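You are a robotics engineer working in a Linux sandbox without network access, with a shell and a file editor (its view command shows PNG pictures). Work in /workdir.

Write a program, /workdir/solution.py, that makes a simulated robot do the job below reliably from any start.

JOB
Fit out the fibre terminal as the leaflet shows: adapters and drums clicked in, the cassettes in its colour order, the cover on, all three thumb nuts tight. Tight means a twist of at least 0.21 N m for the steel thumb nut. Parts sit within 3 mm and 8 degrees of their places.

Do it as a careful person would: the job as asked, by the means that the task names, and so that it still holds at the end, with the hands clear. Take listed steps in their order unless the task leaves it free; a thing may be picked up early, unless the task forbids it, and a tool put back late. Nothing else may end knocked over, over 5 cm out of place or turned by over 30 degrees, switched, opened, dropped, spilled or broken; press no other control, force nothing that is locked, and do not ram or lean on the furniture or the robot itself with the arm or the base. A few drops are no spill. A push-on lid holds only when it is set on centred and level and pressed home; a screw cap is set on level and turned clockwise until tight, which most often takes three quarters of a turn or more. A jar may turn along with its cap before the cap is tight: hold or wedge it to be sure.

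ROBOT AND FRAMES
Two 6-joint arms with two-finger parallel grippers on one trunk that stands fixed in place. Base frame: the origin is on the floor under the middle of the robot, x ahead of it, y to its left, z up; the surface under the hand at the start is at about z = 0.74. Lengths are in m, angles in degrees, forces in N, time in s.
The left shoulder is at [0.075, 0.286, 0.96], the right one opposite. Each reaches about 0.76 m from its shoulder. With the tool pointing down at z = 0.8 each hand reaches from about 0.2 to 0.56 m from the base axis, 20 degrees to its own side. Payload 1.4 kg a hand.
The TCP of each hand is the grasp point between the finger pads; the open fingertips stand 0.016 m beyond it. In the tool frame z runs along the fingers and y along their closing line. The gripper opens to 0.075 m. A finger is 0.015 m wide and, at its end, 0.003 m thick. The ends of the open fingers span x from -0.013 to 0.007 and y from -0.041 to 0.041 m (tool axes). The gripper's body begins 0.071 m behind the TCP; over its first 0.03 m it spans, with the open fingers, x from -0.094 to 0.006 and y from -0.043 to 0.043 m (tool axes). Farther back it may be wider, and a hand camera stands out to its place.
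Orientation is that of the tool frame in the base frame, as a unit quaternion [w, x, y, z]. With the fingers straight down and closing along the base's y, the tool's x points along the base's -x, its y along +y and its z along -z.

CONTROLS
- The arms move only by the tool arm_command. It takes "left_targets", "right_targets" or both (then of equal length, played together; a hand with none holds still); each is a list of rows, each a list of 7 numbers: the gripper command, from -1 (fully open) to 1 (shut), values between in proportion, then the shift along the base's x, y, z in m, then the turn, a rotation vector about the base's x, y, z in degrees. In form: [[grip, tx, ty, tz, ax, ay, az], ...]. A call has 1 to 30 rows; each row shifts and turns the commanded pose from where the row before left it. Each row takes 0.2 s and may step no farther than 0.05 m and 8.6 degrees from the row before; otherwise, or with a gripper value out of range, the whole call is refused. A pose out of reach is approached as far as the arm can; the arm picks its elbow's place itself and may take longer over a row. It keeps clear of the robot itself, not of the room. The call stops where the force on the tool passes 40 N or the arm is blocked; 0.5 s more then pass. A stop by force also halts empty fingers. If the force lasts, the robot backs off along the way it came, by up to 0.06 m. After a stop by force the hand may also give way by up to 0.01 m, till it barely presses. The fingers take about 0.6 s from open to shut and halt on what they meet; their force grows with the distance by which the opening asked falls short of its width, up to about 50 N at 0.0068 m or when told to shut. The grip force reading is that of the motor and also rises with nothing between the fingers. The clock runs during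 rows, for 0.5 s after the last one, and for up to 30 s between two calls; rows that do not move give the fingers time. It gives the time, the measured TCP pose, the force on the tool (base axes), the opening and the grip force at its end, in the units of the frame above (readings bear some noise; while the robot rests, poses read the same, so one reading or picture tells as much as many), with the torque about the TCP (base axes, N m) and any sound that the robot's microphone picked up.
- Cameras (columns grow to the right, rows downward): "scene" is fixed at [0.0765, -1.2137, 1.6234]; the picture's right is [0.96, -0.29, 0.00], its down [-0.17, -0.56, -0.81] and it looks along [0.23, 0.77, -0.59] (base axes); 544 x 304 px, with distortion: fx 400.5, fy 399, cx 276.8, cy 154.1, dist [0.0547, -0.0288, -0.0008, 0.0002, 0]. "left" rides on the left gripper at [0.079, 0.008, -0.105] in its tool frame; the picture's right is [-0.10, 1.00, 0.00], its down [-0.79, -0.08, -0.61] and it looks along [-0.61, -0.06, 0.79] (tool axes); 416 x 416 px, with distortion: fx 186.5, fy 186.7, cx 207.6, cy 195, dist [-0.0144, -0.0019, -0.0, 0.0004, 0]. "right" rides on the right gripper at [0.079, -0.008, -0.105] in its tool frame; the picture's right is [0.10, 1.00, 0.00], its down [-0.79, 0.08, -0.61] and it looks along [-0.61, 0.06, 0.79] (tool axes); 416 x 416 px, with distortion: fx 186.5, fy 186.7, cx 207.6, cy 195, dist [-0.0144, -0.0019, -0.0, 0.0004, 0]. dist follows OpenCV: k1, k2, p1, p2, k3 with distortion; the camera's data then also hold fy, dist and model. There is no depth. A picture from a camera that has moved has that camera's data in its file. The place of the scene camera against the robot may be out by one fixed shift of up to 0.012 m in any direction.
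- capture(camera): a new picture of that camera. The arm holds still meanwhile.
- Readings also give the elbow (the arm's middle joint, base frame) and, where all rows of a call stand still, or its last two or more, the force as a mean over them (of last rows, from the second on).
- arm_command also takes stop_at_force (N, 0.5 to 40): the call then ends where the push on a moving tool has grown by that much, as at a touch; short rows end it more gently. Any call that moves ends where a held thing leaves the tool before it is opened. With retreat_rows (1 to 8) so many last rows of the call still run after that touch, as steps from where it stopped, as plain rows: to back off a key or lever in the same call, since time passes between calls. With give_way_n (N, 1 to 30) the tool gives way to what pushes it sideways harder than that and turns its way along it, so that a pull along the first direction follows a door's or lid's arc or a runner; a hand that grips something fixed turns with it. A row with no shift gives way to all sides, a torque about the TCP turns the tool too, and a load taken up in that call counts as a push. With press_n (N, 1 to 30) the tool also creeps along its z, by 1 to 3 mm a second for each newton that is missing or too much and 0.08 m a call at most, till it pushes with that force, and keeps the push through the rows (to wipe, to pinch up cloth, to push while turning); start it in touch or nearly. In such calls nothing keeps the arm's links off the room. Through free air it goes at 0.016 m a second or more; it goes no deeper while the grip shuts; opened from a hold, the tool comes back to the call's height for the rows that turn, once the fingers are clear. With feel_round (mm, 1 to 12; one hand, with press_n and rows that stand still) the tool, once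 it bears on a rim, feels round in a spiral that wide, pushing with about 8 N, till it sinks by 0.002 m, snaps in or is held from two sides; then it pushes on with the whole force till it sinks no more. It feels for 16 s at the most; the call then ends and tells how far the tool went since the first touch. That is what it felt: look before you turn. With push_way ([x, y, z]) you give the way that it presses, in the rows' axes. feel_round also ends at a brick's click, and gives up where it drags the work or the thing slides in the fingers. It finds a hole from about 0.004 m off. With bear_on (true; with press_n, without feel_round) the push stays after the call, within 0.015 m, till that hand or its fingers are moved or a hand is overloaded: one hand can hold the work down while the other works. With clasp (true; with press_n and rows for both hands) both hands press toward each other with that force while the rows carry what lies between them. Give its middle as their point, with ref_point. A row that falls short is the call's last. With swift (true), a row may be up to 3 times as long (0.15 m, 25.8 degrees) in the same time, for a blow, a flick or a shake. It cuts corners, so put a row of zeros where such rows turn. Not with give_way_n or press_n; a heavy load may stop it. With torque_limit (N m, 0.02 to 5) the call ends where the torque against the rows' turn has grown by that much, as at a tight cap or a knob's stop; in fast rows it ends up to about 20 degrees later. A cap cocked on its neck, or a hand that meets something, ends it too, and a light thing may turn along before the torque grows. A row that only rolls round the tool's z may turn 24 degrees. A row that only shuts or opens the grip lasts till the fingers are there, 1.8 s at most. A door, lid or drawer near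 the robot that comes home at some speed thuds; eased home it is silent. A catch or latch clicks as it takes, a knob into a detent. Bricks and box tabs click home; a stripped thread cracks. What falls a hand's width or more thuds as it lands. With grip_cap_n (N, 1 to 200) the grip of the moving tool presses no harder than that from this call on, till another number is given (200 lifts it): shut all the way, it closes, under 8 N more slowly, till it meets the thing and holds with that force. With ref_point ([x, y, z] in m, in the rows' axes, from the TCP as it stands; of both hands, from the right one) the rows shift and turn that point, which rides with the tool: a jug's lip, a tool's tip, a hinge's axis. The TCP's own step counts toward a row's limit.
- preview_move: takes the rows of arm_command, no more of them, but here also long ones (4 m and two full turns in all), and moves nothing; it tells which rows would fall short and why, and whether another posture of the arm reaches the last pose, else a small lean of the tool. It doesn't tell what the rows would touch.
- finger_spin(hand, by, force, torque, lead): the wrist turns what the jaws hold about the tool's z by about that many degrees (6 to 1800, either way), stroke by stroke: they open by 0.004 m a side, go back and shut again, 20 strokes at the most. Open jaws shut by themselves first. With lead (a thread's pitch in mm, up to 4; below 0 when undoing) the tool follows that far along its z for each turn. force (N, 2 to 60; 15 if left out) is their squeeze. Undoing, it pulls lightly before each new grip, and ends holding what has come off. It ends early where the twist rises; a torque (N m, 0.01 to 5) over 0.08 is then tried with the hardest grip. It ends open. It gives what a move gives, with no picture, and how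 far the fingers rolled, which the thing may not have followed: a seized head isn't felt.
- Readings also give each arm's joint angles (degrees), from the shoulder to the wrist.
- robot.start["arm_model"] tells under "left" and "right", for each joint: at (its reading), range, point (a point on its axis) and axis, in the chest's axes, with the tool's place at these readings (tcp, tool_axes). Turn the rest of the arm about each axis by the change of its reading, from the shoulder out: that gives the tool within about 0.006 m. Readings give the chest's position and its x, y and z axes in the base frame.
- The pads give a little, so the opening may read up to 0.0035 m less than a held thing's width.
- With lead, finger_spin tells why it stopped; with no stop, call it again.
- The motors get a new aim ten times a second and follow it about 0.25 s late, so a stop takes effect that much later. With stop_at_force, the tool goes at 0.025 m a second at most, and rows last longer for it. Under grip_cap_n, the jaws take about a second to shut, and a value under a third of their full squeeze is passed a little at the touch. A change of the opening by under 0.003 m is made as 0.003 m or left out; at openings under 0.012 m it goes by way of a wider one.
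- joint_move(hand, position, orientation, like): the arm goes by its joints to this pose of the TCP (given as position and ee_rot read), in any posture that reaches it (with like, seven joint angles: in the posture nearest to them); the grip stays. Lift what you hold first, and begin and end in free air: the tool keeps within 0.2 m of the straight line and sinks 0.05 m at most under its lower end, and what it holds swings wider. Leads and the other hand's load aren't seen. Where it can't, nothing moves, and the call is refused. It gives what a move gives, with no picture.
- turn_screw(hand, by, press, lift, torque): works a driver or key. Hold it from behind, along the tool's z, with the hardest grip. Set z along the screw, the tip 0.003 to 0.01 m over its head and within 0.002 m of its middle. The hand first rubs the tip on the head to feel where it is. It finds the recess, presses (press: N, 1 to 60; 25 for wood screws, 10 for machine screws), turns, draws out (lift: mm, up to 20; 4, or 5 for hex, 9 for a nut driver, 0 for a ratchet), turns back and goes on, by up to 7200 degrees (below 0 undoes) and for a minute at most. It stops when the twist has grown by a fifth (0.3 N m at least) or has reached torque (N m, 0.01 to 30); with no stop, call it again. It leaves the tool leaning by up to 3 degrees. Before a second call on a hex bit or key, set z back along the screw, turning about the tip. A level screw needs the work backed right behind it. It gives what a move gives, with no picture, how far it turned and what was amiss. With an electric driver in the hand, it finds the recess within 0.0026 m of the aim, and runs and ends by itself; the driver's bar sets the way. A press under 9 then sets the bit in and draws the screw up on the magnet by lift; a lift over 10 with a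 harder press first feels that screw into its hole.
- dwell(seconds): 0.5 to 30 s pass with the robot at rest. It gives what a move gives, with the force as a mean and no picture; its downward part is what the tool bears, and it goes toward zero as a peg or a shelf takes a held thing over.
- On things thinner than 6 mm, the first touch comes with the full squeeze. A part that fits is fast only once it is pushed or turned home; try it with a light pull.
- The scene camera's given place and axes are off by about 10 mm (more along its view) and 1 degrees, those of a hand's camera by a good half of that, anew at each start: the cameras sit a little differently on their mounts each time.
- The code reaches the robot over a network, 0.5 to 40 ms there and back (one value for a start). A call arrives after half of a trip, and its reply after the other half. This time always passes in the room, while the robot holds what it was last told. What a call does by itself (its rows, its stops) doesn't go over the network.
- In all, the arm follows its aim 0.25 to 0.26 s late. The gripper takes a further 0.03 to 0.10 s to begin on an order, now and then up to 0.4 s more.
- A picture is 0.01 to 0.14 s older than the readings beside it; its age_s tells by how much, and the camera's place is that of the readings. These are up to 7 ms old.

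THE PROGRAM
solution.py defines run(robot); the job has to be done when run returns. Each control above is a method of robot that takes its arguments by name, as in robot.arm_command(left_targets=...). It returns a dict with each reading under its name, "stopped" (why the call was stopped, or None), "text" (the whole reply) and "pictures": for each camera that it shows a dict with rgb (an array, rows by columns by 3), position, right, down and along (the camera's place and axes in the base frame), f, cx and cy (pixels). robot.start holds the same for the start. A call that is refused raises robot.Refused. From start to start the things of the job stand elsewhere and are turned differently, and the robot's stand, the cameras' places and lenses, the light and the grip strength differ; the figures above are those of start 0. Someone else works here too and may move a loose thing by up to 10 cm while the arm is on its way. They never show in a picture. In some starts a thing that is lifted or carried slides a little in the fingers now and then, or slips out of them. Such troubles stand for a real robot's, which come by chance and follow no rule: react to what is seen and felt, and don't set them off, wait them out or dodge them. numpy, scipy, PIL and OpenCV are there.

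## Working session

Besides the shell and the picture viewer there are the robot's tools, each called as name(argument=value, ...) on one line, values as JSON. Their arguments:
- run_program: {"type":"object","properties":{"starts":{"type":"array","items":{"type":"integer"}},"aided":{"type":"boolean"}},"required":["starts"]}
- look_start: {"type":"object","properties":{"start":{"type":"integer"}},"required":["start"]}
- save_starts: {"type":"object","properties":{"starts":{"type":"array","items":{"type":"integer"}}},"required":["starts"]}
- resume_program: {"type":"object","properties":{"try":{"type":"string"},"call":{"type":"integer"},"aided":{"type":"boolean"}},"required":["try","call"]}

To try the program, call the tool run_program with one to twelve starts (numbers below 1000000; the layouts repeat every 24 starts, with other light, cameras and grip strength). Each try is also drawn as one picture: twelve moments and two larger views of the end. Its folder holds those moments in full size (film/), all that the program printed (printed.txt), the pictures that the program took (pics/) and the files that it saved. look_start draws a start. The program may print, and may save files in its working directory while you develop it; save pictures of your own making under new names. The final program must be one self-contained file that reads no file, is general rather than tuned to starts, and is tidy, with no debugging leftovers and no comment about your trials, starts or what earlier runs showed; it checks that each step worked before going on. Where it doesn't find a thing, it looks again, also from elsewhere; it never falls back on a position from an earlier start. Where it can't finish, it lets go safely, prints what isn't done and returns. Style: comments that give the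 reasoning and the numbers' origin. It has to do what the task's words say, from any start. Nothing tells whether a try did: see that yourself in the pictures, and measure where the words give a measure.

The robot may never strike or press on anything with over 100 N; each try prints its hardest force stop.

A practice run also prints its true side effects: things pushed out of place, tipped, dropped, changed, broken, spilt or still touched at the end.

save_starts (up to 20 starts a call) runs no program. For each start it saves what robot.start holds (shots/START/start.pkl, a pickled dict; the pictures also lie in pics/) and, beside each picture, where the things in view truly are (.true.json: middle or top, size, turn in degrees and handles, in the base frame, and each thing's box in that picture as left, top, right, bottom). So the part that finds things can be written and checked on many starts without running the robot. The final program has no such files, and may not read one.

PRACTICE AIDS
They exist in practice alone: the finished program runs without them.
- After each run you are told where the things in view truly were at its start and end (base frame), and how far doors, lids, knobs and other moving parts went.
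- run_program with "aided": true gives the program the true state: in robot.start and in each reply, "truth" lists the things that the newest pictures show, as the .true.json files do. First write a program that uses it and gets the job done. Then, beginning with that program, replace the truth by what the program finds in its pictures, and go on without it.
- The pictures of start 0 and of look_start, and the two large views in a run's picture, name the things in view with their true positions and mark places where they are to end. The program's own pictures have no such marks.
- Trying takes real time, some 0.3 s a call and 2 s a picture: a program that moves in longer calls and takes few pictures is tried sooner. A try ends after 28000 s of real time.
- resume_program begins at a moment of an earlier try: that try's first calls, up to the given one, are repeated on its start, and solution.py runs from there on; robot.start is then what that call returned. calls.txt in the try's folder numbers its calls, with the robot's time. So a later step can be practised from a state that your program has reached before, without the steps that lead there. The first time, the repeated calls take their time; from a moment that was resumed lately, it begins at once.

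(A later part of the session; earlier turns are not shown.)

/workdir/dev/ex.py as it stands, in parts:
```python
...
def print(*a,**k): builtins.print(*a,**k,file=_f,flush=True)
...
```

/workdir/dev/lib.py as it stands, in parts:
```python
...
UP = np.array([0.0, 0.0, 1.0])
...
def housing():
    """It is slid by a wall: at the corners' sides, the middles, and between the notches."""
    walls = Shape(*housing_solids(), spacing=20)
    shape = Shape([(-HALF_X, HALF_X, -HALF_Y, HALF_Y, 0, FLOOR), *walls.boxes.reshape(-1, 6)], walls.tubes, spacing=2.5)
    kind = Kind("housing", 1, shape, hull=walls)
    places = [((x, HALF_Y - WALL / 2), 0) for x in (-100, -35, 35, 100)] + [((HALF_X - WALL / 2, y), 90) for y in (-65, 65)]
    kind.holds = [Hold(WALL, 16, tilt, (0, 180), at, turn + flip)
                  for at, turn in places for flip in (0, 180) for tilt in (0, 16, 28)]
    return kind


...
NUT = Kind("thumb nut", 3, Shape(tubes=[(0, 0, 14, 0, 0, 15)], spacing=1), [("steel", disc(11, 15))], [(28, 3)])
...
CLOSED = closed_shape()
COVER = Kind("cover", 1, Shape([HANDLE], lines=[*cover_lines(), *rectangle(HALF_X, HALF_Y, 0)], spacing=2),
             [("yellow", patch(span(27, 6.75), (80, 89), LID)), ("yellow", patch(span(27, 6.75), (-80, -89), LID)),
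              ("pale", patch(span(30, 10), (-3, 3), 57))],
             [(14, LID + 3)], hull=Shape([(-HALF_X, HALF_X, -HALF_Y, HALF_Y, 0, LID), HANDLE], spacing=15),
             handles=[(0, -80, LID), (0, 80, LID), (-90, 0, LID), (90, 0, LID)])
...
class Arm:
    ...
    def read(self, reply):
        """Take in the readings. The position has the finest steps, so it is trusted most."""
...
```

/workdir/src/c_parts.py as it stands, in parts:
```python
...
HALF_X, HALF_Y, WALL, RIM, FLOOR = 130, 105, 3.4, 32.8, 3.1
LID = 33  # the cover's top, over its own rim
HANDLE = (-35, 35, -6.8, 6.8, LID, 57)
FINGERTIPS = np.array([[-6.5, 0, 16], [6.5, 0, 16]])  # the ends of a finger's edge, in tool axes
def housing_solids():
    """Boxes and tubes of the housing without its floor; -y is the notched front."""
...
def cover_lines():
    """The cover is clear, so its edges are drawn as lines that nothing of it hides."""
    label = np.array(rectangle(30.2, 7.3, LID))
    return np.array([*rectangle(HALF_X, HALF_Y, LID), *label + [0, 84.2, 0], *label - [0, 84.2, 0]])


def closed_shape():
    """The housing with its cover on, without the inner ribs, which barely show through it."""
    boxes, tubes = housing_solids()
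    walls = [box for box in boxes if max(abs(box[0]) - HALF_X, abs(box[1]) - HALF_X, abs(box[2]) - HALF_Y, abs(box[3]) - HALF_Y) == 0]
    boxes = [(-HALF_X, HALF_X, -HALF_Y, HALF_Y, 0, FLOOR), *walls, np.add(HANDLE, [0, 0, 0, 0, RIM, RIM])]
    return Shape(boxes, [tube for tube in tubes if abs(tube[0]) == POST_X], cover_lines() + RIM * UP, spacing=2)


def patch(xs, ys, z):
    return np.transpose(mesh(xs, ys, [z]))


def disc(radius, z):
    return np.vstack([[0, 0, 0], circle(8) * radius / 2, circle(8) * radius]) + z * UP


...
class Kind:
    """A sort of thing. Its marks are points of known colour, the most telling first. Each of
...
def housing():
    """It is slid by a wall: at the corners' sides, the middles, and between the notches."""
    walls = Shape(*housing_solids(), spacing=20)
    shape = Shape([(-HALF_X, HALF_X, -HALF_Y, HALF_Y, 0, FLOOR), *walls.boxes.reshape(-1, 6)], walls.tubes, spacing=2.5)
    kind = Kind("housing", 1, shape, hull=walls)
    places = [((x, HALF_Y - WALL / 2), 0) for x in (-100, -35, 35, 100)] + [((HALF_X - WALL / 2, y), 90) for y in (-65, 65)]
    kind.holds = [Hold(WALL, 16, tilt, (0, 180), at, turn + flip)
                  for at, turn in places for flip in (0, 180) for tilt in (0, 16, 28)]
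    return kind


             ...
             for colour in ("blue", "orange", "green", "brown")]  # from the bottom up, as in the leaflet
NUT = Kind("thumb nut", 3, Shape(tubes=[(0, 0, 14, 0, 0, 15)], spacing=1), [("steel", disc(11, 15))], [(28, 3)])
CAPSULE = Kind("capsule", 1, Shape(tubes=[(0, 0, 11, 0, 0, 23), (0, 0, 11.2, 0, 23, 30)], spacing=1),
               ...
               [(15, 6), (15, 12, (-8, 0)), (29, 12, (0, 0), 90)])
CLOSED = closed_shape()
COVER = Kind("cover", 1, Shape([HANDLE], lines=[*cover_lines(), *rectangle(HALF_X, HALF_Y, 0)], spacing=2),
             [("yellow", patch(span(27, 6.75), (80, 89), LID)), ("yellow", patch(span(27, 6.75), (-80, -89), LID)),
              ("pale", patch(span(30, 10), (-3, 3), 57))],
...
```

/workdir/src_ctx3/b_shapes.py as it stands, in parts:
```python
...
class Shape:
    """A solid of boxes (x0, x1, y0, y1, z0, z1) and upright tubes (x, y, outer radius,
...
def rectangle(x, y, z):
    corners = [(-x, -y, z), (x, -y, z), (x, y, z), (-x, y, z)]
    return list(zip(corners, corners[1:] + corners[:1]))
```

View /workdir/v/a.png

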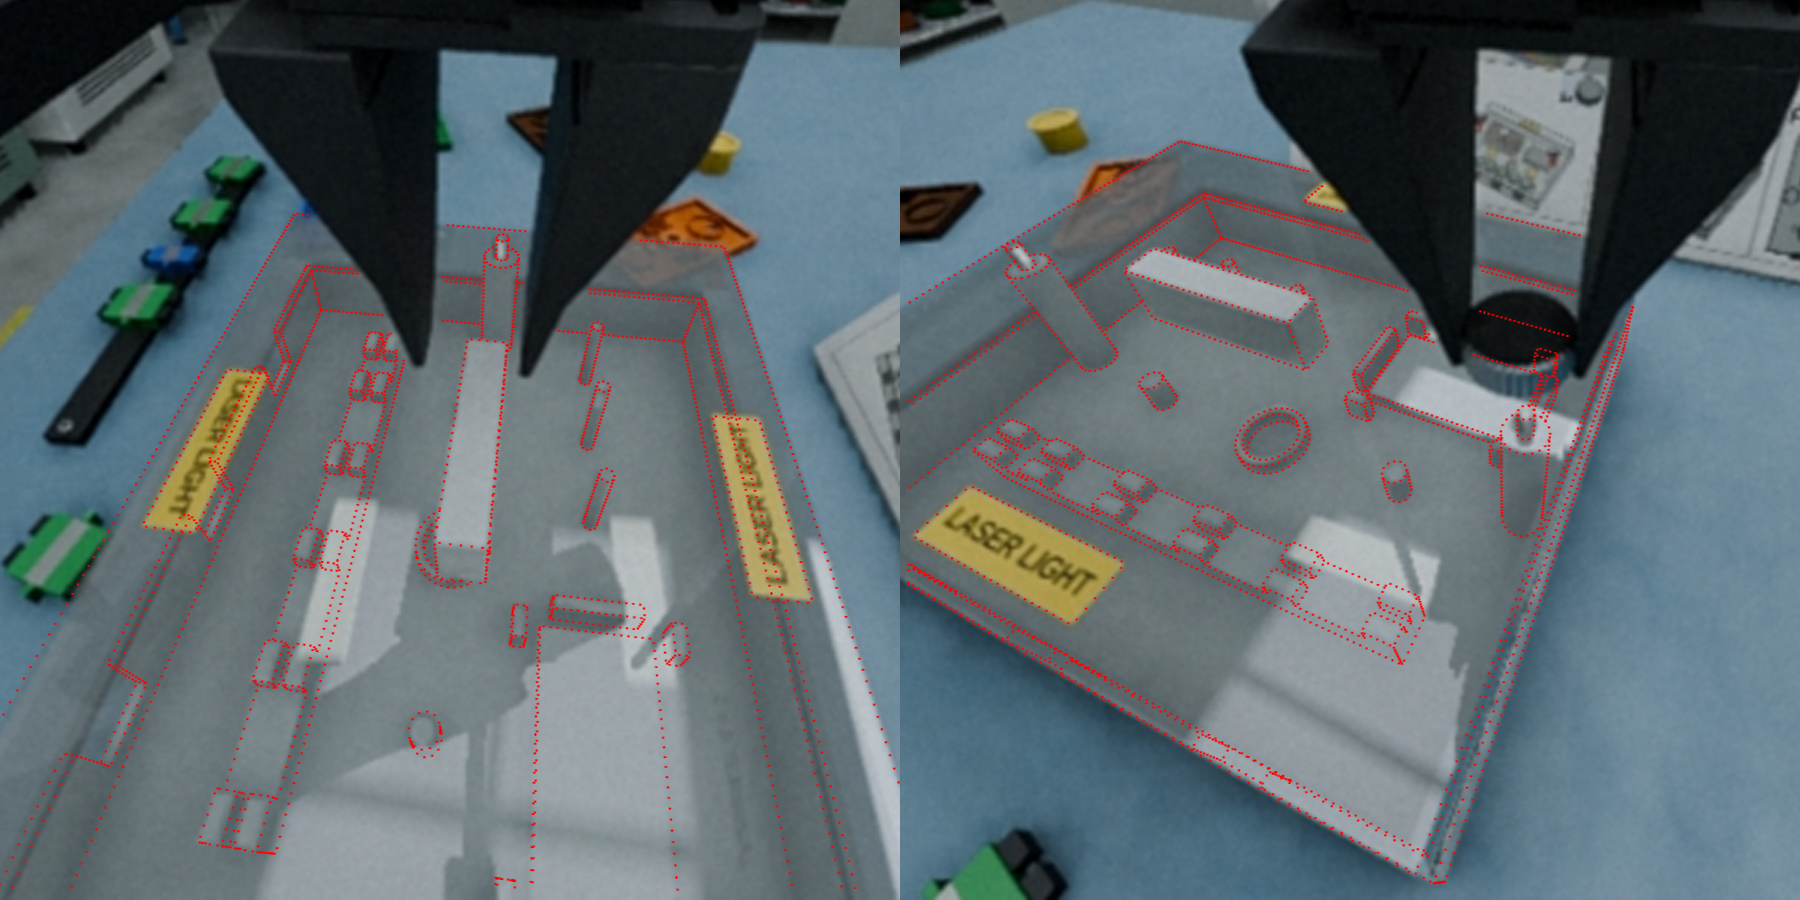

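```bash
cd /workdir; python - <<'E'
import re
p='src/b_shapes.py'; s=open(p).read()
s=s.replace("LID = 33  #","LID = 33.6  #").replace("HANDLE = (-35, 35, -6.8, 6.8, LID, 57)","HANDLE = (-34.5, 34.5, -6.7, 6.7, LID, 57.3)")
s=s.replace('''    label = np.array(rectangle(30.2, 7.3, LID))
    return np.array([*rectangle(HALF_X, HALF_Y, LID), *label + [0, 84.2, 0], *label - [0, 84.2, 0]])
''','''    label = np.array(rectangle(30, 8, LID + 0.3))
    return np.array([*rectangle(HALF_X - 0.8, HALF_Y - 0.8, LID), *label + [0, 87.4, 0], *label - [0, 87.4, 0]])
''')
a=s.index('def closed_shape'); b=s.index('def patch')
s=s[:a]+'''def housing_shape(closed):
    boxes, tubes = housing_solids()
    boxes = [(-HALF_X, HALF_X, -HALF_Y, HALF_Y, 0, FLOOR), *boxes] + [np.add(HANDLE, [0, 0, 0, 0, RIM, RIM])] * closed
    return Shape(boxes, tubes, cover_lines() + RIM * UP if closed else (), spacing=2.5)


'''+s[b:]
open(p,'w').write(s)
p='src/c_parts.py'; s=open(p).read()
s=s.replace('''    walls = Shape(*housing_solids(), spacing=20)
    shape = Shape([(-HALF_X, HALF_X, -HALF_Y, HALF_Y, 0, FLOOR), *walls.boxes.reshape(-1, 6)], walls.tubes, spacing=2.5)
    kind = Kind("housing", 1, shape, hull=walls)
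''','''    kind = Kind("housing", 1, housing_shape(False), hull=Shape(*housing_solids(), spacing=20))
''')
s=s.replace("CLOSED = closed_shape()","CLOSED = housing_shape(True)")
s=s.replace('NUT = Kind("thumb nut", 3, Shape(tubes=[(0, 0, 14, 0, 0, 15)], spacing=1), [("steel", disc(11, 15))], [(28, 3)])',
'''NUT = Kind("thumb nut", 3, Shape(tubes=[(0, 0, 7, 0, 0, 5.2), (0, 0, 14, 0, 5.2, 13.5), (0, 0, 13, 0, 14.6, 15)], spacing=1),
           [("steel", disc(10, 15))], [(28, 3)], hull=Shape(tubes=[(0, 0, 14, 0, 0, 15)]))''')
s=s.replace("(80, 89), LID","(83, 92), LID").replace("(-80, -89), LID","(-83, -92), LID")
open(p,'w').write(s)
E
./build; cd dev; export OMP_NUM_THREADS=1 OPENBLAS_NUM_THREADS=1; cat t29.py; time python t29.py 2>&1 | tail -40
```

```text
from sv import *; import time,io
L=pickle.load(open('lab.pkl','rb')); ims=[]; OUT={}
class R: pass
def bench(H,S):
    b=Bench.__new__(Bench); b.housing=Thing(HOUSING,H); b.things=[]; b.fixtures=[Thing(TRUNK,np.eye(4))]; b.strip=b.leaflet=b.table=None; b.parked=set(); return b
for st in [int(a) for a in sys.argv[1:]] or S011+S007:
    H,T,S=survey(st); b=bench(H,S); DEV.f=io.StringIO(); sc=[]; DEV.stock=lambda k,s,p,v: (sc.append((k,s,True)),su.append((v,k.name))); su=[]; DEV.rest=lambda k,r: sc.extend((k,s,False) for s,p in r)
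    t=time.time(); b.map_table(S); b.take_stock(S); t=time.time()-t
    miss=[k.name for k in KINDS.values() if k is not HOUSING for _ in range(k.count-sum(x.kind is k for x in b.things))]; bad=[]
    for k,P,tilt in T:
        c=[x for x in b.things if x.kind is k]; x=min(c,key=lambda x:apart(x.pose,P)) if c else None
        if x is None: continue
        d=apart(x.pose,P); dy=0 if k.round else abs(wrapped(yaw_of(x.pose)-yaw_of(P),np.pi))/DEG; tl=np.degrees(np.arccos(min(1,x.pose[2,2])))
        if d>25 or dy>8 or abs(tl-tilt)>8 or (tilt<3 and abs(x.pose[2,3]-P[2,3])>3): bad.append(f'{k.name}: d{d:.0f} yaw{dy:.0f} z{x.pose[2,3]-P[2,3]:.0f} tilt {tl:.0f}/{tilt}')
    lo=min((s,k.name) for k,s,ok in sc if ok); hi=max([(s,k.name) for k,s,ok in sc if not ok],default=(0,''))
    print(st,f'{t:.0f}s',f'lo {lo[0]:.2f} {lo[1]} hi {hi[0]:.2f} {hi[1]}',f'sure {min(su)[0]:.2f} {min(su)[1]}',miss,bad,flush=True)
    OUT[st]=dict(H=H,table=b.table,strip=b.strip.pose,leaflet=b.leaflet.pose,things=[(x.kind.name,x.pose) for x in b.things])
    im,xs,ys=mosaic(S)
    for x in b.things+b.fixtures[1:]:
        p=apply(x.pose,x.kind.outline); cv2.polylines(im,[(np.c_[680-p[:,1],860-p[:,0]]/2*8).astype(np.int32)],True,(255,0,0),1,cv2.LINE_AA,3)
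    cv2.putText(im,f'{st}',(3,14),0,.45,(255,0,0),1,cv2.LINE_AA); ims.append(im)
pickle.dump(OUT,open(f'stock_{sys.argv[1] if sys.argv[1:] else "all"}.pkl','wb')); save('a',grid(ims[:8],2))
96 20s lo 0.69 orange cassette hi 0.44 capsule sure 0.71 cover ['strip', 'closed'] []
99 23s lo 0.53 brown cassette hi 0.48 capsule sure 0.71 thumb nut ['strip', 'closed'] ['green adapter: d7 yaw0 z10 tilt 0/15']
100 22s lo 0.77 orange cassette hi 0.51 capsule sure 0.61 capsule ['strip', 'closed'] []
101 23s lo 0.67 cover hi 0.60 capsule sure 0.57 capsule ['strip', 'closed'] []
104 22s lo 0.79 orange cassette hi 0.42 thumb nut sure 0.64 thumb nut ['strip', 'closed'] []
110 26s lo 0.51 blue cassette hi 0.61 grommet sure 0.61 capsule ['strip', 'closed'] []
111 23s lo 0.59 brown cassette hi 0.44 capsule sure 0.63 brown cassette ['strip', 'closed'] []
112 20s lo 0.66 orange cassette hi 0.55 capsule sure 0.66 cover ['strip', 'closed'] []
114 21s lo 0.56 green adapter hi 0.48 capsule sure 0.66 brown cassette ['strip', 'closed'] ['green adapter: d8 yaw0 z1 tilt 0/18']
115 21s lo 0.50 brown cassette hi 0.38 capsule sure 0.57 capsule ['strip', 'closed'] ['green adapter: d5 yaw0 z8 tilt 0/0', 'green adapter: d1 yaw1 z-8 tilt 0/0']
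116 20s lo 0.62 brown cassette hi 0.10 thumb nut sure 0.72 thumb nut ['strip', 'closed'] []
118 21s lo 0.46 drum hi 0.64 capsule sure 0.68 capsule ['strip', 'closed'] ['green adapter: d7 yaw1 z9 tilt 0/25']
1 17s lo 0.53 orange cassette hi 0.49 capsule sure 0.71 thumb nut ['strip', 'closed'] []
2 14s lo 0.51 green cassette hi 0.60 capsule sure 0.66 thumb nut ['strip', 'closed', 'thumb nut'] ['thumb nut: d473 yaw0 z0 tilt 0/0']
3 15s lo 0.61 brown cassette hi 0.53 capsule sure 0.63 thumb nut ['strip', 'closed'] ['green adapter: d1 yaw3 z2 tilt 0/15']
7 19s lo 0.42 orange cassette hi 0.49 thumb nut sure 0.45 green cassette ['strip', 'closed'] []
9 14s lo 0.28 drum hi 0.52 capsule sure 0.32 drum ['strip', 'closed'] []
12 16s lo 0.55 drum hi 0.44 grommet sure 0.44 cover ['strip', 'closed'] []
13 14s lo 0.36 green cassette hi 0.29 capsule sure 0.57 green cassette ['strip', 'closed'] []
14 15s lo 0.62 brown cassette hi 0.51 thumb nut sure 0.62 thumb nut ['strip', 'closed', 'cover'] []
17 18s lo 0.54 orange cassette hi 0.40 capsule sure 0.71 thumb nut ['strip', 'closed'] []
18 19s lo 0.37 drum hi 0.62 thumb nut sure 0.69 thumb nut ['strip', 'closed', 'cover'] []
22 15s lo 0.39 thumb nut hi 0.57 capsule sure 0.62 green adapter ['strip', 'closed', 'cover'] ['green adapter: d5 yaw2 z9 tilt 0/25', 'green adapter: d6 yaw1 z-2 tilt 17/0']
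23 21s lo 0.34 grommet hi 0.22 thumb nut sure 0.33 capsule ['strip', 'closed'] ['capsule: d712 yaw0 z0 tilt 0/0', 'grommet: d392 yaw22 z0 tilt 0/0', 'green adapter: d0 yaw1 z0 tilt 0/22']Traceback (most recent call last):
  File "<stdin>", line 9, in <module>
ValueError: substring not found

real	8m0.169s
user	7m45.844s
sys	0m22.129s
```

```bash
cd /workdir; grep -n "def closed_shape\|def patch\|^LID\|^NUT\|^CLOSED\|def housing()" src/*; cat > dev/ed.py <<'E'
"""edit helper: sub(old,new) finds the one source file that holds old"""
import glob
def sub(old,new,count=1):
    hits=[p for p in glob.glob('/workdir/src/*.py') if old in open(p).read()]
    assert len(hits)==1,(len(hits),old[:80]); s=open(hits[0]).read(); assert count==0 or s.count(old)==count,(s.count(old),old[:80])
    open(hits[0],'w').write(s.replace(old,new))
def cut(a,b,new):
    """replace from marker a up to (not including) marker b"""
    hits=[p for p in glob.glob('/workdir/src/*.py') if a in open(p).read()]
    assert len(hits)==1,(len(hits),a); s=open(hits[0]).read(); i=s.index(a); j=len(s) if b is None else s.index(b,i+1)
    open(hits[0],'w').write(s[:i]+new+s[j:])
E
cd dev; python - <<'E'
from ed import *
sub("LID = 33  #","LID = 33.6  #"); sub("HANDLE = (-35, 35, -6.8, 6.8, LID, 57)","HANDLE = (-34.5, 34.5, -6.7, 6.7, LID, 57.3)")
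sub('''    label = np.array(rectangle(30.2, 7.3, LID))
    return np.array([*rectangle(HALF_X, HALF_Y, LID), *label + [0, 84.2, 0], *label - [0, 84.2, 0]])
''','''    label = np.array(rectangle(30, 8, LID + 0.3))
    return np.array([*rectangle(HALF_X - 0.8, HALF_Y - 0.8, LID), *label + [0, 87.4, 0], *label - [0, 87.4, 0]])
''')
s=open('/workdir/src/c_parts.py').read(); print('def closed_shape' in s,'def patch' in s)
E
```

```text
src/c_parts.py:9:LID = 33  # the cover's top, over its own rim
src/c_parts.py:57:def closed_shape():
src/c_parts.py:65:def patch(xs, ys, z):
src/c_parts.py:131:def housing():
src/c_parts.py:150:NUT = Kind("thumb nut", 3, Shape(tubes=[(0, 0, 14, 0, 0, 15)], spacing=1), [("steel", disc(11, 15))], [(28, 3)])
src/c_parts.py:157:CLOSED = closed_shape()
True True
```

```bash
cd /workdir/dev; python - <<'E'
from ed import *
cut('def closed_shape','def patch','''def housing_shape(closed):
    boxes, tubes = housing_solids()
    boxes = [(-HALF_X, HALF_X, -HALF_Y, HALF_Y, 0, FLOOR), *boxes] + [np.add(HANDLE, [0, 0, 0, 0, RIM, RIM])] * closed
    return Shape(boxes, tubes, cover_lines() + RIM * UP if closed else (), spacing=2.5)


''')
cut('    walls = Shape(*housing_solids(), spacing=20)','    places = [((x, HALF_Y','''    kind = Kind("housing", 1, housing_shape(False), hull=Shape(*housing_solids(), spacing=20))
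''')
sub("CLOSED = closed_shape()","CLOSED = housing_shape(True)")
sub('NUT = Kind("thumb nut", 3, Shape(tubes=[(0, 0, 14, 0, 0, 15)], spacing=1), [("steel", disc(11, 15))], [(28, 3)])',
'''NUT = Kind("thumb nut", 3, Shape(tubes=[(0, 0, 7, 0, 0, 5.2), (0, 0, 14, 0, 5.2, 13.5), (0, 0, 13, 0, 14.6, 15)], spacing=1),
           [("steel", disc(11, 15))], [(28, 3)], hull=Shape(tubes=[(0, 0, 14, 0, 0, 15)]))''')
sub("(80, 89), LID","(83, 92), LID"); sub("(-80, -89), LID","(-83, -92), LID")
E
cd ..; ./build; cd dev; python -c "
from lib import *
print(NUT.radius,NUT.height,COVER.height,CLOSED.high)"
```

```text
14.000000000000002 15.0 57.3 [130.  105.   90.1]
```

run_program(starts=[120,124,128,135,137,130,138,139,141,126,131,125], aided=true)

```text
start 120: the program ran to its end; ended at 523 s after 343 calls; force stops 0; side effects: none; picture: runs/013_start120/film.png
truly, at the start (base frame, m): terminal housing middle [0.488, -0.126, 0.777], turned -92.0 degrees; splitter cartridge middle [0.274, 0.298, 0.746], turned -131.0 degrees; blue splice cassette middle [0.378, 0.112, 0.744], turned -78.0 degrees; orange splice cassette middle [0.603, 0.083, 0.744], turned -146.0 degrees; green splice cassette middle [0.406, 0.239, 0.744], turned -73.0 degrees; brown splice cassette middle [0.537, 0.223, 0.744], turned -63.0 degrees; desiccant capsule middle [0.259, -0.522, 0.755], turned -138.0 degrees; cable grommet middle [0.296, -0.338, 0.751], turned 178.0 degrees; cable grommet middle [0.354, -0.348, 0.751], turned 82.0 degrees; cable grommet middle [0.271, -0.285, 0.751], turned -99.0 degrees; clear cover middle [0.511, -0.419, 0.768], turned -94.0 degrees; single adapter middle [0.295, 0.033, 0.753], turned -90.0 degrees; twin adapter middle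 [0.294, 0.134, 0.753], turned -102.0 degrees; twin adapter middle [0.295, 0.078, 0.753], turned -90.0 degrees; twin adapter middle [0.295, -0.008, 0.753], turned -90.0 degrees; twin adapter middle [0.327, -0.141, 0.745], turned -104.0 degrees
truly, at the end (base frame, m): terminal housing middle [0.485, -0.134, 0.777], turned -91.0 degrees; splitter cartridge middle [0.274, 0.298, 0.746], turned -131.0 degrees; blue splice cassette middle [0.378, 0.112, 0.744], turned -78.0 degrees; orange splice cassette middle [0.603, 0.083, 0.744], turned -146.0 degrees; green splice cassette middle [0.406, 0.239, 0.744], turned -73.0 degrees; brown splice cassette middle [0.537, 0.223, 0.744], turned -63.0 degrees; desiccant capsule middle [0.259, -0.522, 0.755], turned -138.0 degrees; cable grommet middle [0.296, -0.338, 0.751], turned 178.0 degrees; cable grommet middle [0.354, -0.348, 0.751], turned 82.0 degrees; cable grommet middle [0.271, -0.285, 0.751], turned -99.0 degrees; clear cover middle [0.485, -0.135, 0.802], turned 89.0 degrees; single adapter middle [0.295, 0.033, 0.753], turned -90.0 degrees; twin adapter middle [0.294, 0.134, 0.753], turned -102.0 degrees; twin adapter middle [0.295, 0.078, 0.753], turned -90.0 degrees; twin adapter middle [0.295, -0.008, 0.753], turned -90.0 degrees; twin adapter middle [0.327, -0.141, 0.745], turned -104.0 degrees
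['left cover nut']

start 124: the program ran to its end; ended at 521 s after 227 calls; force stops 0; side effects: none; picture: runs/013_start124/film.png
truly, at the start (base frame, m): terminal housing middle [0.529, -0.012, 0.777], turned -90.0 degrees; splitter cartridge middle [0.513, 0.28, 0.746], turned -53.0 degrees; blue splice cassette middle [0.372, 0.399, 0.744], turned 12.0 degrees; orange splice cassette middle [0.61, 0.215, 0.744], turned -82.0 degrees; green splice cassette middle [0.502, 0.185, 0.744], turned 178.0 degrees; brown splice cassette middle [0.646, 0.503, 0.744], turned 174.0 degrees; desiccant capsule middle [0.383, -0.309, 0.755], turned 19.0 degrees; cable grommet middle [0.326, -0.153, 0.751], turned -5.0 degrees; cable grommet middle [0.338, -0.195, 0.751], turned 39.0 degrees; cable grommet middle [0.398, -0.432, 0.751], turned -83.0 degrees; clear cover middle [0.586, -0.362, 0.768], turned 85.0 degrees; single adapter middle [0.341, 0.189, 0.753], turned -87.0 degrees; twin adapter middle [0.335, 0.322, 0.749], turned -76.0 degrees; twin adapter middle [0.413, 0.289, 0.745], turned -96.0 degrees; twin adapter middle [0.4, 0.223, 0.745], turned -94.0 degrees; twin adapter middle [0.348, 0.116, 0.753], turned -82.0 degrees
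truly, at the end (base frame, m): terminal housing middle [0.5, -0.017, 0.777], turned -89.0 degrees; splitter cartridge middle [0.513, 0.28, 0.746], turned -53.0 degrees; blue splice cassette middle [0.372, 0.399, 0.744], turned 12.0 degrees; orange splice cassette middle [0.61, 0.215, 0.744], turned -82.0 degrees; green splice cassette middle [0.502, 0.185, 0.744], turned 178.0 degrees; brown splice cassette middle [0.646, 0.503, 0.744], turned 174.0 degrees; desiccant capsule middle [0.383, -0.309, 0.755], turned 19.0 degrees; cable grommet middle [0.326, -0.153, 0.751], turned -5.0 degrees; cable grommet middle [0.338, -0.195, 0.751], turned 39.0 degrees; cable grommet middle [0.398, -0.432, 0.751], turned -83.0 degrees; clear cover middle [0.5, -0.016, 0.802], turned -89.0 degrees; single adapter middle [0.341, 0.189, 0.753], turned -87.0 degrees; twin adapter middle [0.335, 0.322, 0.749], turned -76.0 degrees; twin adapter middle [0.413, 0.289, 0.745], turned -96.0 degrees; twin adapter middle [0.4, 0.223, 0.745], turned -94.0 degrees; twin adapter middle [0.348, 0.116, 0.753], turned -82.0 degrees
['left cover nut', 'right cover nut']

start 128: the program ran to its end; ended at 470 s after 340 calls; force stops 0; side effects: none; picture: runs/013_start128/film.png
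truly, at the start (base frame, m): terminal housing middle [0.505, 0.035, 0.777], turned -90.0 degrees; splitter cartridge middle [0.375, 0.363, 0.746], turned 65.0 degrees; blue splice cassette middle [0.402, 0.516, 0.744], turned 93.0 degrees; orange splice cassette middle [0.572, 0.304, 0.744], turned -36.0 degrees; green splice cassette middle [0.429, 0.24, 0.744], turned 108.0 degrees; brown splice cassette middle [0.643, 0.513, 0.744], turned -161.0 degrees; desiccant capsule middle [0.36, -0.451, 0.755], turned 73.0 degrees; cable grommet middle [0.643, -0.138, 0.751], turned -138.0 degrees; cable grommet middle [0.303, -0.072, 0.751], turned -80.0 degrees; cable grommet middle [0.341, -0.322, 0.751], turned -13.0 degrees; clear cover middle [0.526, -0.331, 0.768], turned 1.0 degrees; single adapter middle [0.345, 0.183, 0.753], turned -90.0 degrees; twin adapter middle [0.345, 0.279, 0.753], turned -90.0 degrees; twin adapter middle [0.345, 0.228, 0.753], turned -90.0 degrees; twin adapter middle [0.345, 0.142, 0.753], turned -90.0 degrees; twin adapter middle [0.352, 0.041, 0.745], turned -83.0 degrees
truly, at the end (base frame, m): terminal housing middle [0.498, 0.026, 0.777], turned -91.0 degrees; splitter cartridge middle [0.375, 0.363, 0.746], turned 65.0 degrees; blue splice cassette middle [0.402, 0.516, 0.744], turned 93.0 degrees; orange splice cassette middle [0.572, 0.304, 0.744], turned -36.0 degrees; green splice cassette middle [0.429, 0.24, 0.744], turned 108.0 degrees; brown splice cassette middle [0.643, 0.513, 0.744], turned -161.0 degrees; desiccant capsule middle [0.36, -0.451, 0.755], turned 73.0 degrees; cable grommet middle [0.643, -0.138, 0.751], turned -138.0 degrees; cable grommet middle [0.303, -0.072, 0.751], turned -80.0 degrees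; cable grommet middle [0.341, -0.322, 0.751], turned -13.0 degrees; clear cover middle [0.499, 0.027, 0.802], turned 89.0 degrees; single adapter middle [0.345, 0.183, 0.753], turned -90.0 degrees; twin adapter middle [0.345, 0.279, 0.753], turned -90.0 degrees; twin adapter middle [0.345, 0.228, 0.753], turned -90.0 degrees; twin adapter middle [0.345, 0.142, 0.753], turned -90.0 degrees; twin adapter middle [0.352, 0.041, 0.745], turned -83.0 degrees
[]

start 135: the program ran to its end; ended at 528 s after 412 calls; force stops 0; side effects: none; picture: runs/013_start135/film.png
truly, at the start (base frame, m): terminal housing middle [0.553, -0.064, 0.777], turned -98.0 degrees; splitter cartridge middle [0.316, 0.261, 0.746], turned -175.0 degrees; blue splice cassette middle [0.582, 0.319, 0.744], turned -109.0 degrees; orange splice cassette middle [0.444, 0.239, 0.744], turned 75.0 degrees; green splice cassette middle [0.566, 0.161, 0.744], turned -96.0 degrees; brown splice cassette middle [0.745, 0.198, 0.744], turned 154.0 degrees; desiccant capsule middle [0.308, -0.406, 0.755], turned -137.0 degrees; cable grommet middle [0.383, -0.137, 0.751], turned 20.0 degrees; cable grommet middle [0.358, -0.42, 0.751], turned 26.0 degrees; cable grommet middle [0.387, -0.507, 0.751], turned -15.0 degrees; clear cover middle [0.553, -0.413, 0.768], turned 82.0 degrees; single adapter middle [0.337, 0.086, 0.753], turned -90.0 degrees; twin adapter middle [0.407, 0.126, 0.745], turned -87.0 degrees; twin adapter middle [0.344, 0.142, 0.753], turned -93.0 degrees; twin adapter middle [0.361, -0.077, 0.745], turned -63.0 degrees; twin adapter middle [0.346, 0.008, 0.753], turned -99.0 degrees
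truly, at the end (base frame, m): terminal housing middle [0.514, -0.065, 0.777], turned -88.0 degrees; splitter cartridge middle [0.316, 0.261, 0.746], turned -175.0 degrees; blue splice cassette middle [0.582, 0.319, 0.744], turned -109.0 degrees; orange splice cassette middle [0.444, 0.239, 0.744], turned 75.0 degrees; green splice cassette middle [0.566, 0.161, 0.744], turned -96.0 degrees; brown splice cassette middle [0.745, 0.198, 0.744], turned 154.0 degrees; desiccant capsule middle [0.308, -0.406, 0.755], turned -137.0 degrees; cable grommet middle [0.383, -0.137, 0.751], turned 20.0 degrees; cable grommet middle [0.358, -0.42, 0.751], turned 26.0 degrees; cable grommet middle [0.387, -0.507, 0.751], turned -15.0 degrees; clear cover middle [0.513, -0.066, 0.803], turned -88.0 degrees; single adapter middle [0.337, 0.086, 0.753], turned -90.0 degrees; twin adapter middle [0.407, 0.126, 0.745], turned -87.0 degrees; twin adapter middle [0.344, 0.142, 0.753], turned -93.0 degrees; twin adapter middle [0.361, -0.077, 0.745], turned -63.0 degrees; twin adapter middle [0.346, 0.008, 0.753], turned -99.0 degrees
['left cover nut']

start 137: the program ran to its end; ended at 359 s after 253 calls; force stops 0; side effects: none; picture: runs/013_start137/film.png
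truly, at the start (base frame, m): terminal housing middle [0.581, -0.116, 0.777], turned -4.0 degrees; splitter cartridge middle [0.493, 0.144, 0.746], turned -118.0 degrees; blue splice cassette middle [0.409, 0.273, 0.744], turned -79.0 degrees; orange splice cassette middle [0.679, 0.094, 0.744], turned 84.0 degrees; green splice cassette middle [0.597, 0.088, 0.744], turned -92.0 degrees; brown splice cassette middle [0.605, 0.285, 0.744], turned -14.0 degrees; desiccant capsule middle [0.37, -0.469, 0.755], turned 64.0 degrees; cable grommet middle [0.372, -0.18, 0.751], turned -10.0 degrees; cable grommet middle [0.426, -0.566, 0.751], turned -71.0 degrees; cable grommet middle [0.346, -0.281, 0.751], turned -46.0 degrees; clear cover middle [0.595, -0.441, 0.768], turned -96.0 degrees; single adapter middle [0.395, 0.033, 0.753], turned -90.0 degrees; twin adapter middle [0.401, 0.158, 0.753], turned -104.0 degrees; twin adapter middle [0.395, 0.078, 0.753], turned -90.0 degrees; twin adapter middle [0.395, -0.008, 0.753], turned -90.0 degrees; twin adapter middle [0.466, 0.062, 0.745], turned -94.0 degrees
truly, at the end (base frame, m): terminal housing middle [0.553, -0.141, 0.777], turned -74.0 degrees; splitter cartridge middle [0.493, 0.144, 0.746], turned -118.0 degrees; blue splice cassette middle [0.409, 0.273, 0.744], turned -79.0 degrees; orange splice cassette middle [0.679, 0.094, 0.744], turned 84.0 degrees; green splice cassette middle [0.597, 0.088, 0.744], turned -92.0 degrees; brown splice cassette middle [0.605, 0.285, 0.744], turned -14.0 degrees; desiccant capsule middle [0.37, -0.469, 0.755], turned 64.0 degrees; cable grommet middle [0.372, -0.18, 0.751], turned -10.0 degrees; cable grommet middle [0.426, -0.566, 0.751], turned -71.0 degrees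; cable grommet middle [0.346, -0.281, 0.751], turned -46.0 degrees; clear cover middle [0.554, -0.141, 0.803], turned 106.0 degrees; single adapter middle [0.395, 0.033, 0.753], turned -90.0 degrees; twin adapter middle [0.401, 0.158, 0.753], turned -104.0 degrees; twin adapter middle [0.395, 0.078, 0.753], turned -90.0 degrees; twin adapter middle [0.395, -0.008, 0.753], turned -90.0 degrees; twin adapter middle [0.466, 0.062, 0.745], turned -94.0 degrees
[]

start 130: the program ran to its end; ended at 553 s after 398 calls; force stops 0; side effects: none; picture: runs/013_start130/film.png
truly, at the start (base frame, m): terminal housing middle [0.561, 0.003, 0.777], turned -85.0 degrees; splitter cartridge middle [0.416, 0.382, 0.746], turned -117.0 degrees; blue splice cassette middle [0.526, 0.429, 0.744], turned 105.0 degrees; orange splice cassette middle [0.641, 0.261, 0.744], turned -82.0 degrees; green splice cassette middle [0.527, 0.297, 0.744], turned 4.0 degrees; brown splice cassette middle [0.672, 0.464, 0.744], turned 49.0 degrees; desiccant capsule middle [0.368, 0.0, 0.755], turned -63.0 degrees; cable grommet middle [0.446, -0.362, 0.751], turned 148.0 degrees; cable grommet middle [0.382, -0.335, 0.751], turned -77.0 degrees; cable grommet middle [0.378, -0.174, 0.751], turned -124.0 degrees; clear cover middle [0.714, -0.321, 0.768], turned 178.0 degrees; single adapter middle [0.395, 0.183, 0.753], turned -90.0 degrees; twin adapter middle [0.396, 0.293, 0.753], turned -95.0 degrees; twin adapter middle [0.395, 0.228, 0.753], turned -90.0 degrees; twin adapter middle [0.395, 0.141, 0.753], turned -89.0 degrees; twin adapter middle [0.395, 0.057, 0.752], turned -92.0 degrees
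truly, at the end (base frame, m): terminal housing middle [0.48, -0.063, 0.777], turned -71.0 degrees; splitter cartridge middle [0.416, 0.382, 0.746], turned -117.0 degrees; blue splice cassette middle [0.526, 0.429, 0.744], turned 105.0 degrees; orange splice cassette middle [0.641, 0.261, 0.744], turned -82.0 degrees; green splice cassette middle [0.527, 0.297, 0.744], turned 4.0 degrees; brown splice cassette middle [0.672, 0.464, 0.744], turned 49.0 degrees; desiccant capsule middle [0.342, -0.253, 0.755], turned -107.0 degrees; cable grommet middle [0.446, -0.362, 0.751], turned 148.0 degrees; cable grommet middle [0.382, -0.335, 0.751], turned -77.0 degrees; cable grommet middle [0.342, -0.18, 0.751], turned -69.0 degrees; clear cover middle [0.714, -0.321, 0.768], turned 178.0 degrees; single adapter middle [0.395, 0.183, 0.753], turned -90.0 degrees; twin adapter middle [0.396, 0.293, 0.753], turned -95.0 degrees; twin adapter middle [0.395, 0.228, 0.753], turned -90.0 degrees; twin adapter middle [0.395, 0.141, 0.753], turned -89.0 degrees; twin adapter middle [0.517, -0.281, 0.745], turned 179.0 degrees
['cover', 'left cover nut', 'right cover nut']

start 138: the program ran to its end; ended at 530 s after 350 calls; force stops 1, the hardest at 40 N; side effects: none; picture: runs/013_start138/film.png
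truly, at the start (base frame, m): terminal housing middle [0.455, -0.113, 0.777], turned -92.0 degrees; splitter cartridge middle [0.475, 0.079, 0.746], turned 89.0 degrees; blue splice cassette middle [0.481, 0.344, 0.744], turned -146.0 degrees; orange splice cassette middle [0.564, 0.12, 0.744], turned -86.0 degrees; green splice cassette middle [0.337, 0.289, 0.744], turned 41.0 degrees; brown splice cassette middle [0.666, 0.355, 0.744], turned 107.0 degrees; desiccant capsule middle [0.289, -0.601, 0.755], turned 73.0 degrees; cable grommet middle [0.317, -0.528, 0.751], turned 67.0 degrees; cable grommet middle [0.436, -0.272, 0.751], turned 176.0 degrees; cable grommet middle [0.308, -0.459, 0.751], turned 52.0 degrees; clear cover middle [0.493, -0.489, 0.768], turned -2.0 degrees; single adapter middle [0.298, 0.065, 0.753], turned -91.0 degrees; twin adapter middle [0.286, 0.17, 0.75], turned -83.0 degrees; twin adapter middle [0.385, 0.073, 0.745], turned -83.0 degrees; twin adapter middle [0.295, -0.008, 0.753], turned -90.0 degrees; twin adapter middle [0.299, -0.072, 0.753], turned -90.0 degrees
truly, at the end (base frame, m): terminal housing middle [0.454, -0.112, 0.777], turned -91.0 degrees; splitter cartridge middle [0.475, 0.079, 0.746], turned 89.0 degrees; green splice cassette middle [0.501, -0.058, 0.766], turned -91.0 degrees; brown splice cassette middle [0.502, -0.058, 0.775], turned 88.0 degrees; desiccant capsule middle [0.289, -0.601, 0.755], turned 73.0 degrees; cable grommet middle [0.317, -0.528, 0.751], turned 67.0 degrees; cable grommet middle [0.436, -0.272, 0.751], turned 176.0 degrees; cable grommet middle [0.308, -0.459, 0.751], turned 52.0 degrees; clear cover middle [0.493, -0.489, 0.768], turned -2.0 degrees; twin adapter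 middle [0.385, 0.073, 0.745], turned -83.0 degrees; twin adapter middle [0.295, -0.008, 0.753], turned -90.0 degrees; twin adapter middle [0.299, -0.072, 0.753], turned -90.0 degrees; slack drum middle [0.699, 0.196, 0.751], turned 16.0 degrees; slack drum middle [0.361, 0.137, 0.751], turned -10.0 degrees; steel thumb nut middle [0.386, -0.335, 0.747], turned -12.0 degrees; steel thumb nut middle [0.308, -0.23, 0.747], turned 47.0 degrees
['stack nut']

start 139: the program ran to its end; ended at 587 s after 336 calls; force stops 0; side effects: none; picture: runs/013_start139/film.png
truly, at the start (base frame, m): terminal housing middle [0.525, 0.045, 0.777], turned -89.0 degrees; splitter cartridge middle [0.423, 0.239, 0.746], turned 114.0 degrees; blue splice cassette middle [0.521, 0.457, 0.744], turned 72.0 degrees; orange splice cassette middle [0.615, 0.249, 0.744], turned -98.0 degrees; green splice cassette middle [0.52, 0.274, 0.744], turned -87.0 degrees; brown splice cassette middle [0.765, 0.438, 0.744], turned -168.0 degrees; desiccant capsule middle [0.379, -0.391, 0.755], turned -14.0 degrees; cable grommet middle [0.315, -0.319, 0.751], turned -93.0 degrees; cable grommet middle [0.332, -0.365, 0.751], turned 162.0 degrees; cable grommet middle [0.51, -0.46, 0.751], turned 34.0 degrees; clear cover middle [0.555, -0.26, 0.768], turned -92.0 degrees; single adapter middle [0.345, 0.183, 0.753], turned -90.0 degrees; twin adapter middle [0.335, 0.33, 0.745], turned -76.0 degrees; twin adapter middle [0.345, 0.235, 0.753], turned -92.0 degrees; twin adapter middle [0.345, 0.142, 0.753], turned -90.0 degrees; twin adapter middle [0.343, 0.079, 0.753], turned -93.0 degrees
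truly, at the end (base frame, m): terminal housing middle [0.519, 0.04, 0.777], turned -44.0 degrees; splitter cartridge middle [0.423, 0.239, 0.746], turned 114.0 degrees; blue splice cassette middle [0.512, 0.112, 0.748], turned -43.0 degrees; orange splice cassette middle [0.511, 0.112, 0.757], turned -44.0 degrees; green splice cassette middle [0.512, 0.112, 0.766], turned -43.0 degrees; brown splice cassette middle [0.512, 0.112, 0.775], turned 137.0 degrees; desiccant capsule middle [0.379, -0.391, 0.755], turned -14.0 degrees; cable grommet middle [0.315, -0.319, 0.751], turned -93.0 degrees; cable grommet middle [0.332, -0.365, 0.751], turned 162.0 degrees; cable grommet middle [0.51, -0.46, 0.751], turned 34.0 degrees; clear cover middle [0.555, -0.26, 0.768], turned -92.0 degrees; single adapter middle [0.345, 0.183, 0.753], turned -90.0 degrees; twin adapter middle [0.335, 0.33, 0.745], turned -76.0 degrees; twin adapter middle [0.345, 0.235, 0.753], turned -92.0 degrees; twin adapter middle [0.345, 0.142, 0.753], turned -90.0 degrees; twin adapter middle [0.35, -0.125, 0.745], turned 179.0 degrees
[]

start 141: the program ran to its end; ended at 558 s after 390 calls; force stops 1, the hardest at 44 N; side effects: ft base on the floor; ft cassette blue on the floor; ft cassette orange on the floor; ft cassette green on the floor; ft cassette brown on the floor; picture: runs/013_start141/film.png
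truly, at the start (base frame, m): terminal housing middle [0.505, -0.065, 0.777], turned -90.0 degrees; splitter cartridge middle [0.414, 0.126, 0.746], turned -94.0 degrees; blue splice cassette middle [0.483, 0.354, 0.744], turned 109.0 degrees; orange splice cassette middle [0.665, 0.158, 0.744], turned -94.0 degrees; green splice cassette middle [0.532, 0.151, 0.744], turned 125.0 degrees; brown splice cassette middle [0.703, 0.308, 0.744], turned -127.0 degrees; desiccant capsule middle [0.452, -0.247, 0.755], turned 17.0 degrees; cable grommet middle [0.36, -0.249, 0.751], turned -112.0 degrees; cable grommet middle [0.368, -0.529, 0.751], turned -143.0 degrees; cable grommet middle [0.414, -0.516, 0.751], turned -64.0 degrees; clear cover middle [0.645, -0.424, 0.768], turned -178.0 degrees; single adapter middle [0.345, 0.083, 0.753], turned -90.0 degrees; twin adapter middle [0.345, 0.179, 0.753], turned -90.0 degrees; twin adapter middle [0.345, 0.128, 0.753], turned -90.0 degrees; twin adapter middle [0.345, 0.042, 0.753], turned -90.0 degrees; twin adapter middle [0.345, -0.009, 0.753], turned -90.0 degrees
truly, at the end (base frame, m): terminal housing middle [0.212, -0.522, 0.042], turned -137.0 degrees; splitter cartridge middle [0.414, 0.126, 0.746], turned -94.0 degrees; blue splice cassette middle [0.071, -0.444, 0.005], turned 5.0 degrees; orange splice cassette middle [-0.031, -0.581, 0.004], turned 171.0 degrees; green splice cassette middle [0.165, -0.832, 0.004], turned 42.0 degrees; brown splice cassette middle [-0.358, -1.332, 0.004], turned 91.0 degrees; desiccant capsule middle [0.453, -0.246, 0.755], turned 18.0 degrees; cable grommet middle [0.344, -0.246, 0.747], turned -110.0 degrees; cable grommet middle [0.368, -0.529, 0.751], turned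 -143.0 degrees; cable grommet middle [0.414, -0.516, 0.751], turned -64.0 degrees; clear cover middle [0.645, -0.424, 0.768], turned -178.0 degrees; single adapter middle [0.345, 0.083, 0.753], turned -90.0 degrees; twin adapter middle [0.345, 0.179, 0.753], turned -90.0 degrees; twin adapter middle [0.345, 0.128, 0.753], turned -90.0 degrees; twin adapter middle [0.345, 0.042, 0.753], turned -90.0 degrees; twin adapter middle [0.345, -0.009, 0.753], turned -90.0 degrees
['stack nut']

start 126: the program ran to its end; ended at 379 s after 218 calls; force stops 0; side effects: none; picture: runs/013_start126/film.png
truly, at the start (base frame, m): terminal housing middle [0.575, 0.018, 0.777], turned -91.0 degrees; splitter cartridge middle [0.489, 0.228, 0.746], turned -82.0 degrees; blue splice cassette middle [0.388, 0.362, 0.744], turned 75.0 degrees; orange splice cassette middle [0.639, 0.221, 0.744], turned -154.0 degrees; green splice cassette middle [0.753, 0.394, 0.744], turned 103.0 degrees; brown splice cassette middle [0.632, 0.358, 0.744], turned 68.0 degrees; desiccant capsule middle [0.448, -0.344, 0.755], turned 82.0 degrees; cable grommet middle [0.357, -0.077, 0.751], turned -102.0 degrees; cable grommet middle [0.411, -0.185, 0.751], turned 25.0 degrees; cable grommet middle [0.355, -0.316, 0.751], turned -94.0 degrees; clear cover middle [0.605, -0.34, 0.768], turned -96.0 degrees; single adapter middle [0.395, 0.133, 0.753], turned -90.0 degrees; twin adapter middle [0.399, 0.263, 0.752], turned -87.0 degrees; twin adapter middle [0.403, 0.192, 0.753], turned -90.0 degrees; twin adapter middle [0.395, 0.092, 0.753], turned -90.0 degrees; twin adapter middle [0.426, -0.034, 0.745], turned -80.0 degrees
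truly, at the end (base frame, m): terminal housing middle [0.564, 0.047, 0.777], turned 10.0 degrees; blue splice cassette middle [0.503, 0.083, 0.748], turned 10.0 degrees; orange splice cassette middle [0.501, 0.083, 0.757], turned -170.0 degrees; green splice cassette middle [0.574, 0.519, 0.744], turned 107.0 degrees; brown splice cassette middle [0.625, 0.359, 0.744], turned 78.0 degrees; desiccant capsule middle [0.448, -0.344, 0.755], turned 82.0 degrees; cable grommet middle [0.357, -0.077, 0.751], turned -102.0 degrees; cable grommet middle [0.411, -0.185, 0.751], turned 25.0 degrees; cable grommet middle [0.355, -0.316, 0.751], turned -94.0 degrees; clear cover middle [0.605, -0.34, 0.768], turned -96.0 degrees; single adapter middle [0.395, 0.133, 0.753], turned -90.0 degrees; twin adapter middle [0.403, 0.192, 0.753], turned -90.0 degrees; twin adapter middle [0.395, 0.092, 0.753], turned -90.0 degrees; twin adapter middle [0.426, -0.034, 0.745], turned -80.0 degrees; slack drum middle [0.768, 0.27, 0.751], turned -115.0 degrees; slack drum middle [0.541, 0.481, 0.751], turned -35.0 degrees
['green cassette', 'brown cassette', 'stack nut']

start 131: the program ran to its end; ended at 528 s after 390 calls; force stops 1, the hardest at 40 N; side effects: none; picture: runs/013_start131/film.png
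truly, at the start (base frame, m): terminal housing middle [0.591, -0.057, 0.777], turned -81.0 degrees; splitter cartridge middle [0.381, 0.298, 0.746], turned -5.0 degrees; blue splice cassette middle [0.573, 0.296, 0.744], turned -99.0 degrees; orange splice cassette middle [0.769, 0.252, 0.744], turned 1.0 degrees; green splice cassette middle [0.555, 0.16, 0.744], turned -91.0 degrees; brown splice cassette middle [0.752, 0.37, 0.744], turned -105.0 degrees; desiccant capsule middle [0.414, -0.39, 0.755], turned -172.0 degrees; cable grommet middle [0.411, -0.234, 0.751], turned -165.0 degrees; cable grommet middle [0.444, -0.48, 0.751], turned 48.0 degrees; cable grommet middle [0.447, -0.341, 0.751], turned 155.0 degrees; clear cover middle [0.599, -0.392, 0.768], turned -90.0 degrees; single adapter middle [0.391, 0.14, 0.753], turned -88.0 degrees; twin adapter middle [0.388, 0.213, 0.752], turned -82.0 degrees; twin adapter middle [0.477, 0.129, 0.745], turned -65.0 degrees; twin adapter middle [0.395, 0.042, 0.753], turned -90.0 degrees; twin adapter middle [0.4, -0.02, 0.753], turned -80.0 degrees
truly, at the end (base frame, m): terminal housing middle [0.546, -0.016, 0.777], turned -1.0 degrees; splitter cartridge middle [0.381, 0.298, 0.746], turned -5.0 degrees; blue splice cassette middle [0.492, 0.032, 0.748], turned 179.0 degrees; orange splice cassette middle [0.492, 0.032, 0.757], turned -1.0 degrees; green splice cassette middle [0.492, 0.032, 0.766], turned -1.0 degrees; brown splice cassette middle [0.568, 0.375, 0.744], turned 179.0 degrees; desiccant capsule middle [0.414, -0.39, 0.755], turned -172.0 degrees; cable grommet middle [0.411, -0.234, 0.751], turned -165.0 degrees; cable grommet middle [0.444, -0.48, 0.751], turned 48.0 degrees;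 cable grommet middle [0.447, -0.341, 0.751], turned 155.0 degrees; clear cover middle [0.599, -0.392, 0.768], turned -90.0 degrees; twin adapter middle [0.477, 0.129, 0.745], turned -65.0 degrees; twin adapter middle [0.395, 0.042, 0.753], turned -90.0 degrees; twin adapter middle [0.396, -0.019, 0.753], turned -85.0 degrees; slack drum middle [0.491, 0.279, 0.751], turned -95.0 degrees; steel thumb nut middle [0.643, 0.151, 0.747], turned 40.0 degrees
['brown cassette', 'stack nut']

start 125: the program ran to its end; ended at 575 s after 374 calls; force stops 0; side effects: none; picture: runs/013_start125/film.png
truly, at the start (base frame, m): terminal housing middle [0.523, -0.073, 0.777], turned -93.0 degrees; splitter cartridge middle [0.442, 0.158, 0.746], turned -119.0 degrees; blue splice cassette middle [0.512, 0.448, 0.744], turned -103.0 degrees; orange splice cassette middle [0.609, 0.201, 0.744], turned -98.0 degrees; green splice cassette middle [0.53, 0.16, 0.744], turned -91.0 degrees; brown splice cassette middle [0.734, 0.305, 0.744], turned -58.0 degrees; desiccant capsule middle [0.37, -0.353, 0.755], turned 146.0 degrees; cable grommet middle [0.482, -0.286, 0.751], turned -4.0 degrees; cable grommet middle [0.318, -0.292, 0.751], turned -12.0 degrees; cable grommet middle [0.363, -0.534, 0.751], turned 72.0 degrees; clear cover middle [0.561, -0.481, 0.768], turned 163.0 degrees; single adapter middle [0.345, 0.083, 0.753], turned -90.0 degrees; twin adapter middle [0.346, 0.186, 0.753], turned -93.0 degrees; twin adapter middle [0.345, 0.128, 0.753], turned -90.0 degrees; twin adapter middle [0.345, 0.042, 0.753], turned -90.0 degrees; twin adapter middle [0.341, -0.117, 0.745], turned -118.0 degrees
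truly, at the end (base frame, m): terminal housing middle [0.464, -0.143, 0.777], turned -104.0 degrees; splitter cartridge middle [0.442, 0.158, 0.746], turned -119.0 degrees; blue splice cassette middle [0.522, -0.1, 0.748], turned -103.0 degrees; orange splice cassette middle [0.522, -0.1, 0.757], turned 76.0 degrees; green splice cassette middle [0.522, -0.1, 0.766], turned 76.0 degrees; brown splice cassette middle [0.523, -0.1, 0.775], turned 77.0 degrees; desiccant capsule middle [0.37, -0.353, 0.755], turned 146.0 degrees; cable grommet middle [0.48, -0.29, 0.751], turned -15.0 degrees; cable grommet middle [0.318, -0.292, 0.751], turned -12.0 degrees; cable grommet middle [0.363, -0.534, 0.751], turned 72.0 degrees; clear cover middle [0.561, -0.481, 0.768], turned 163.0 degrees; single adapter middle [0.345, 0.083, 0.753], turned -90.0 degrees; twin adapter middle [0.346, 0.186, 0.753], turned -93.0 degrees; twin adapter middle [0.345, 0.128, 0.753], turned -90.0 degrees; twin adapter middle [0.345, 0.042, 0.753], turned -90.0 degrees; twin adapter middle [0.34, -0.117, 0.745], turned -118.0 degrees
[]
```

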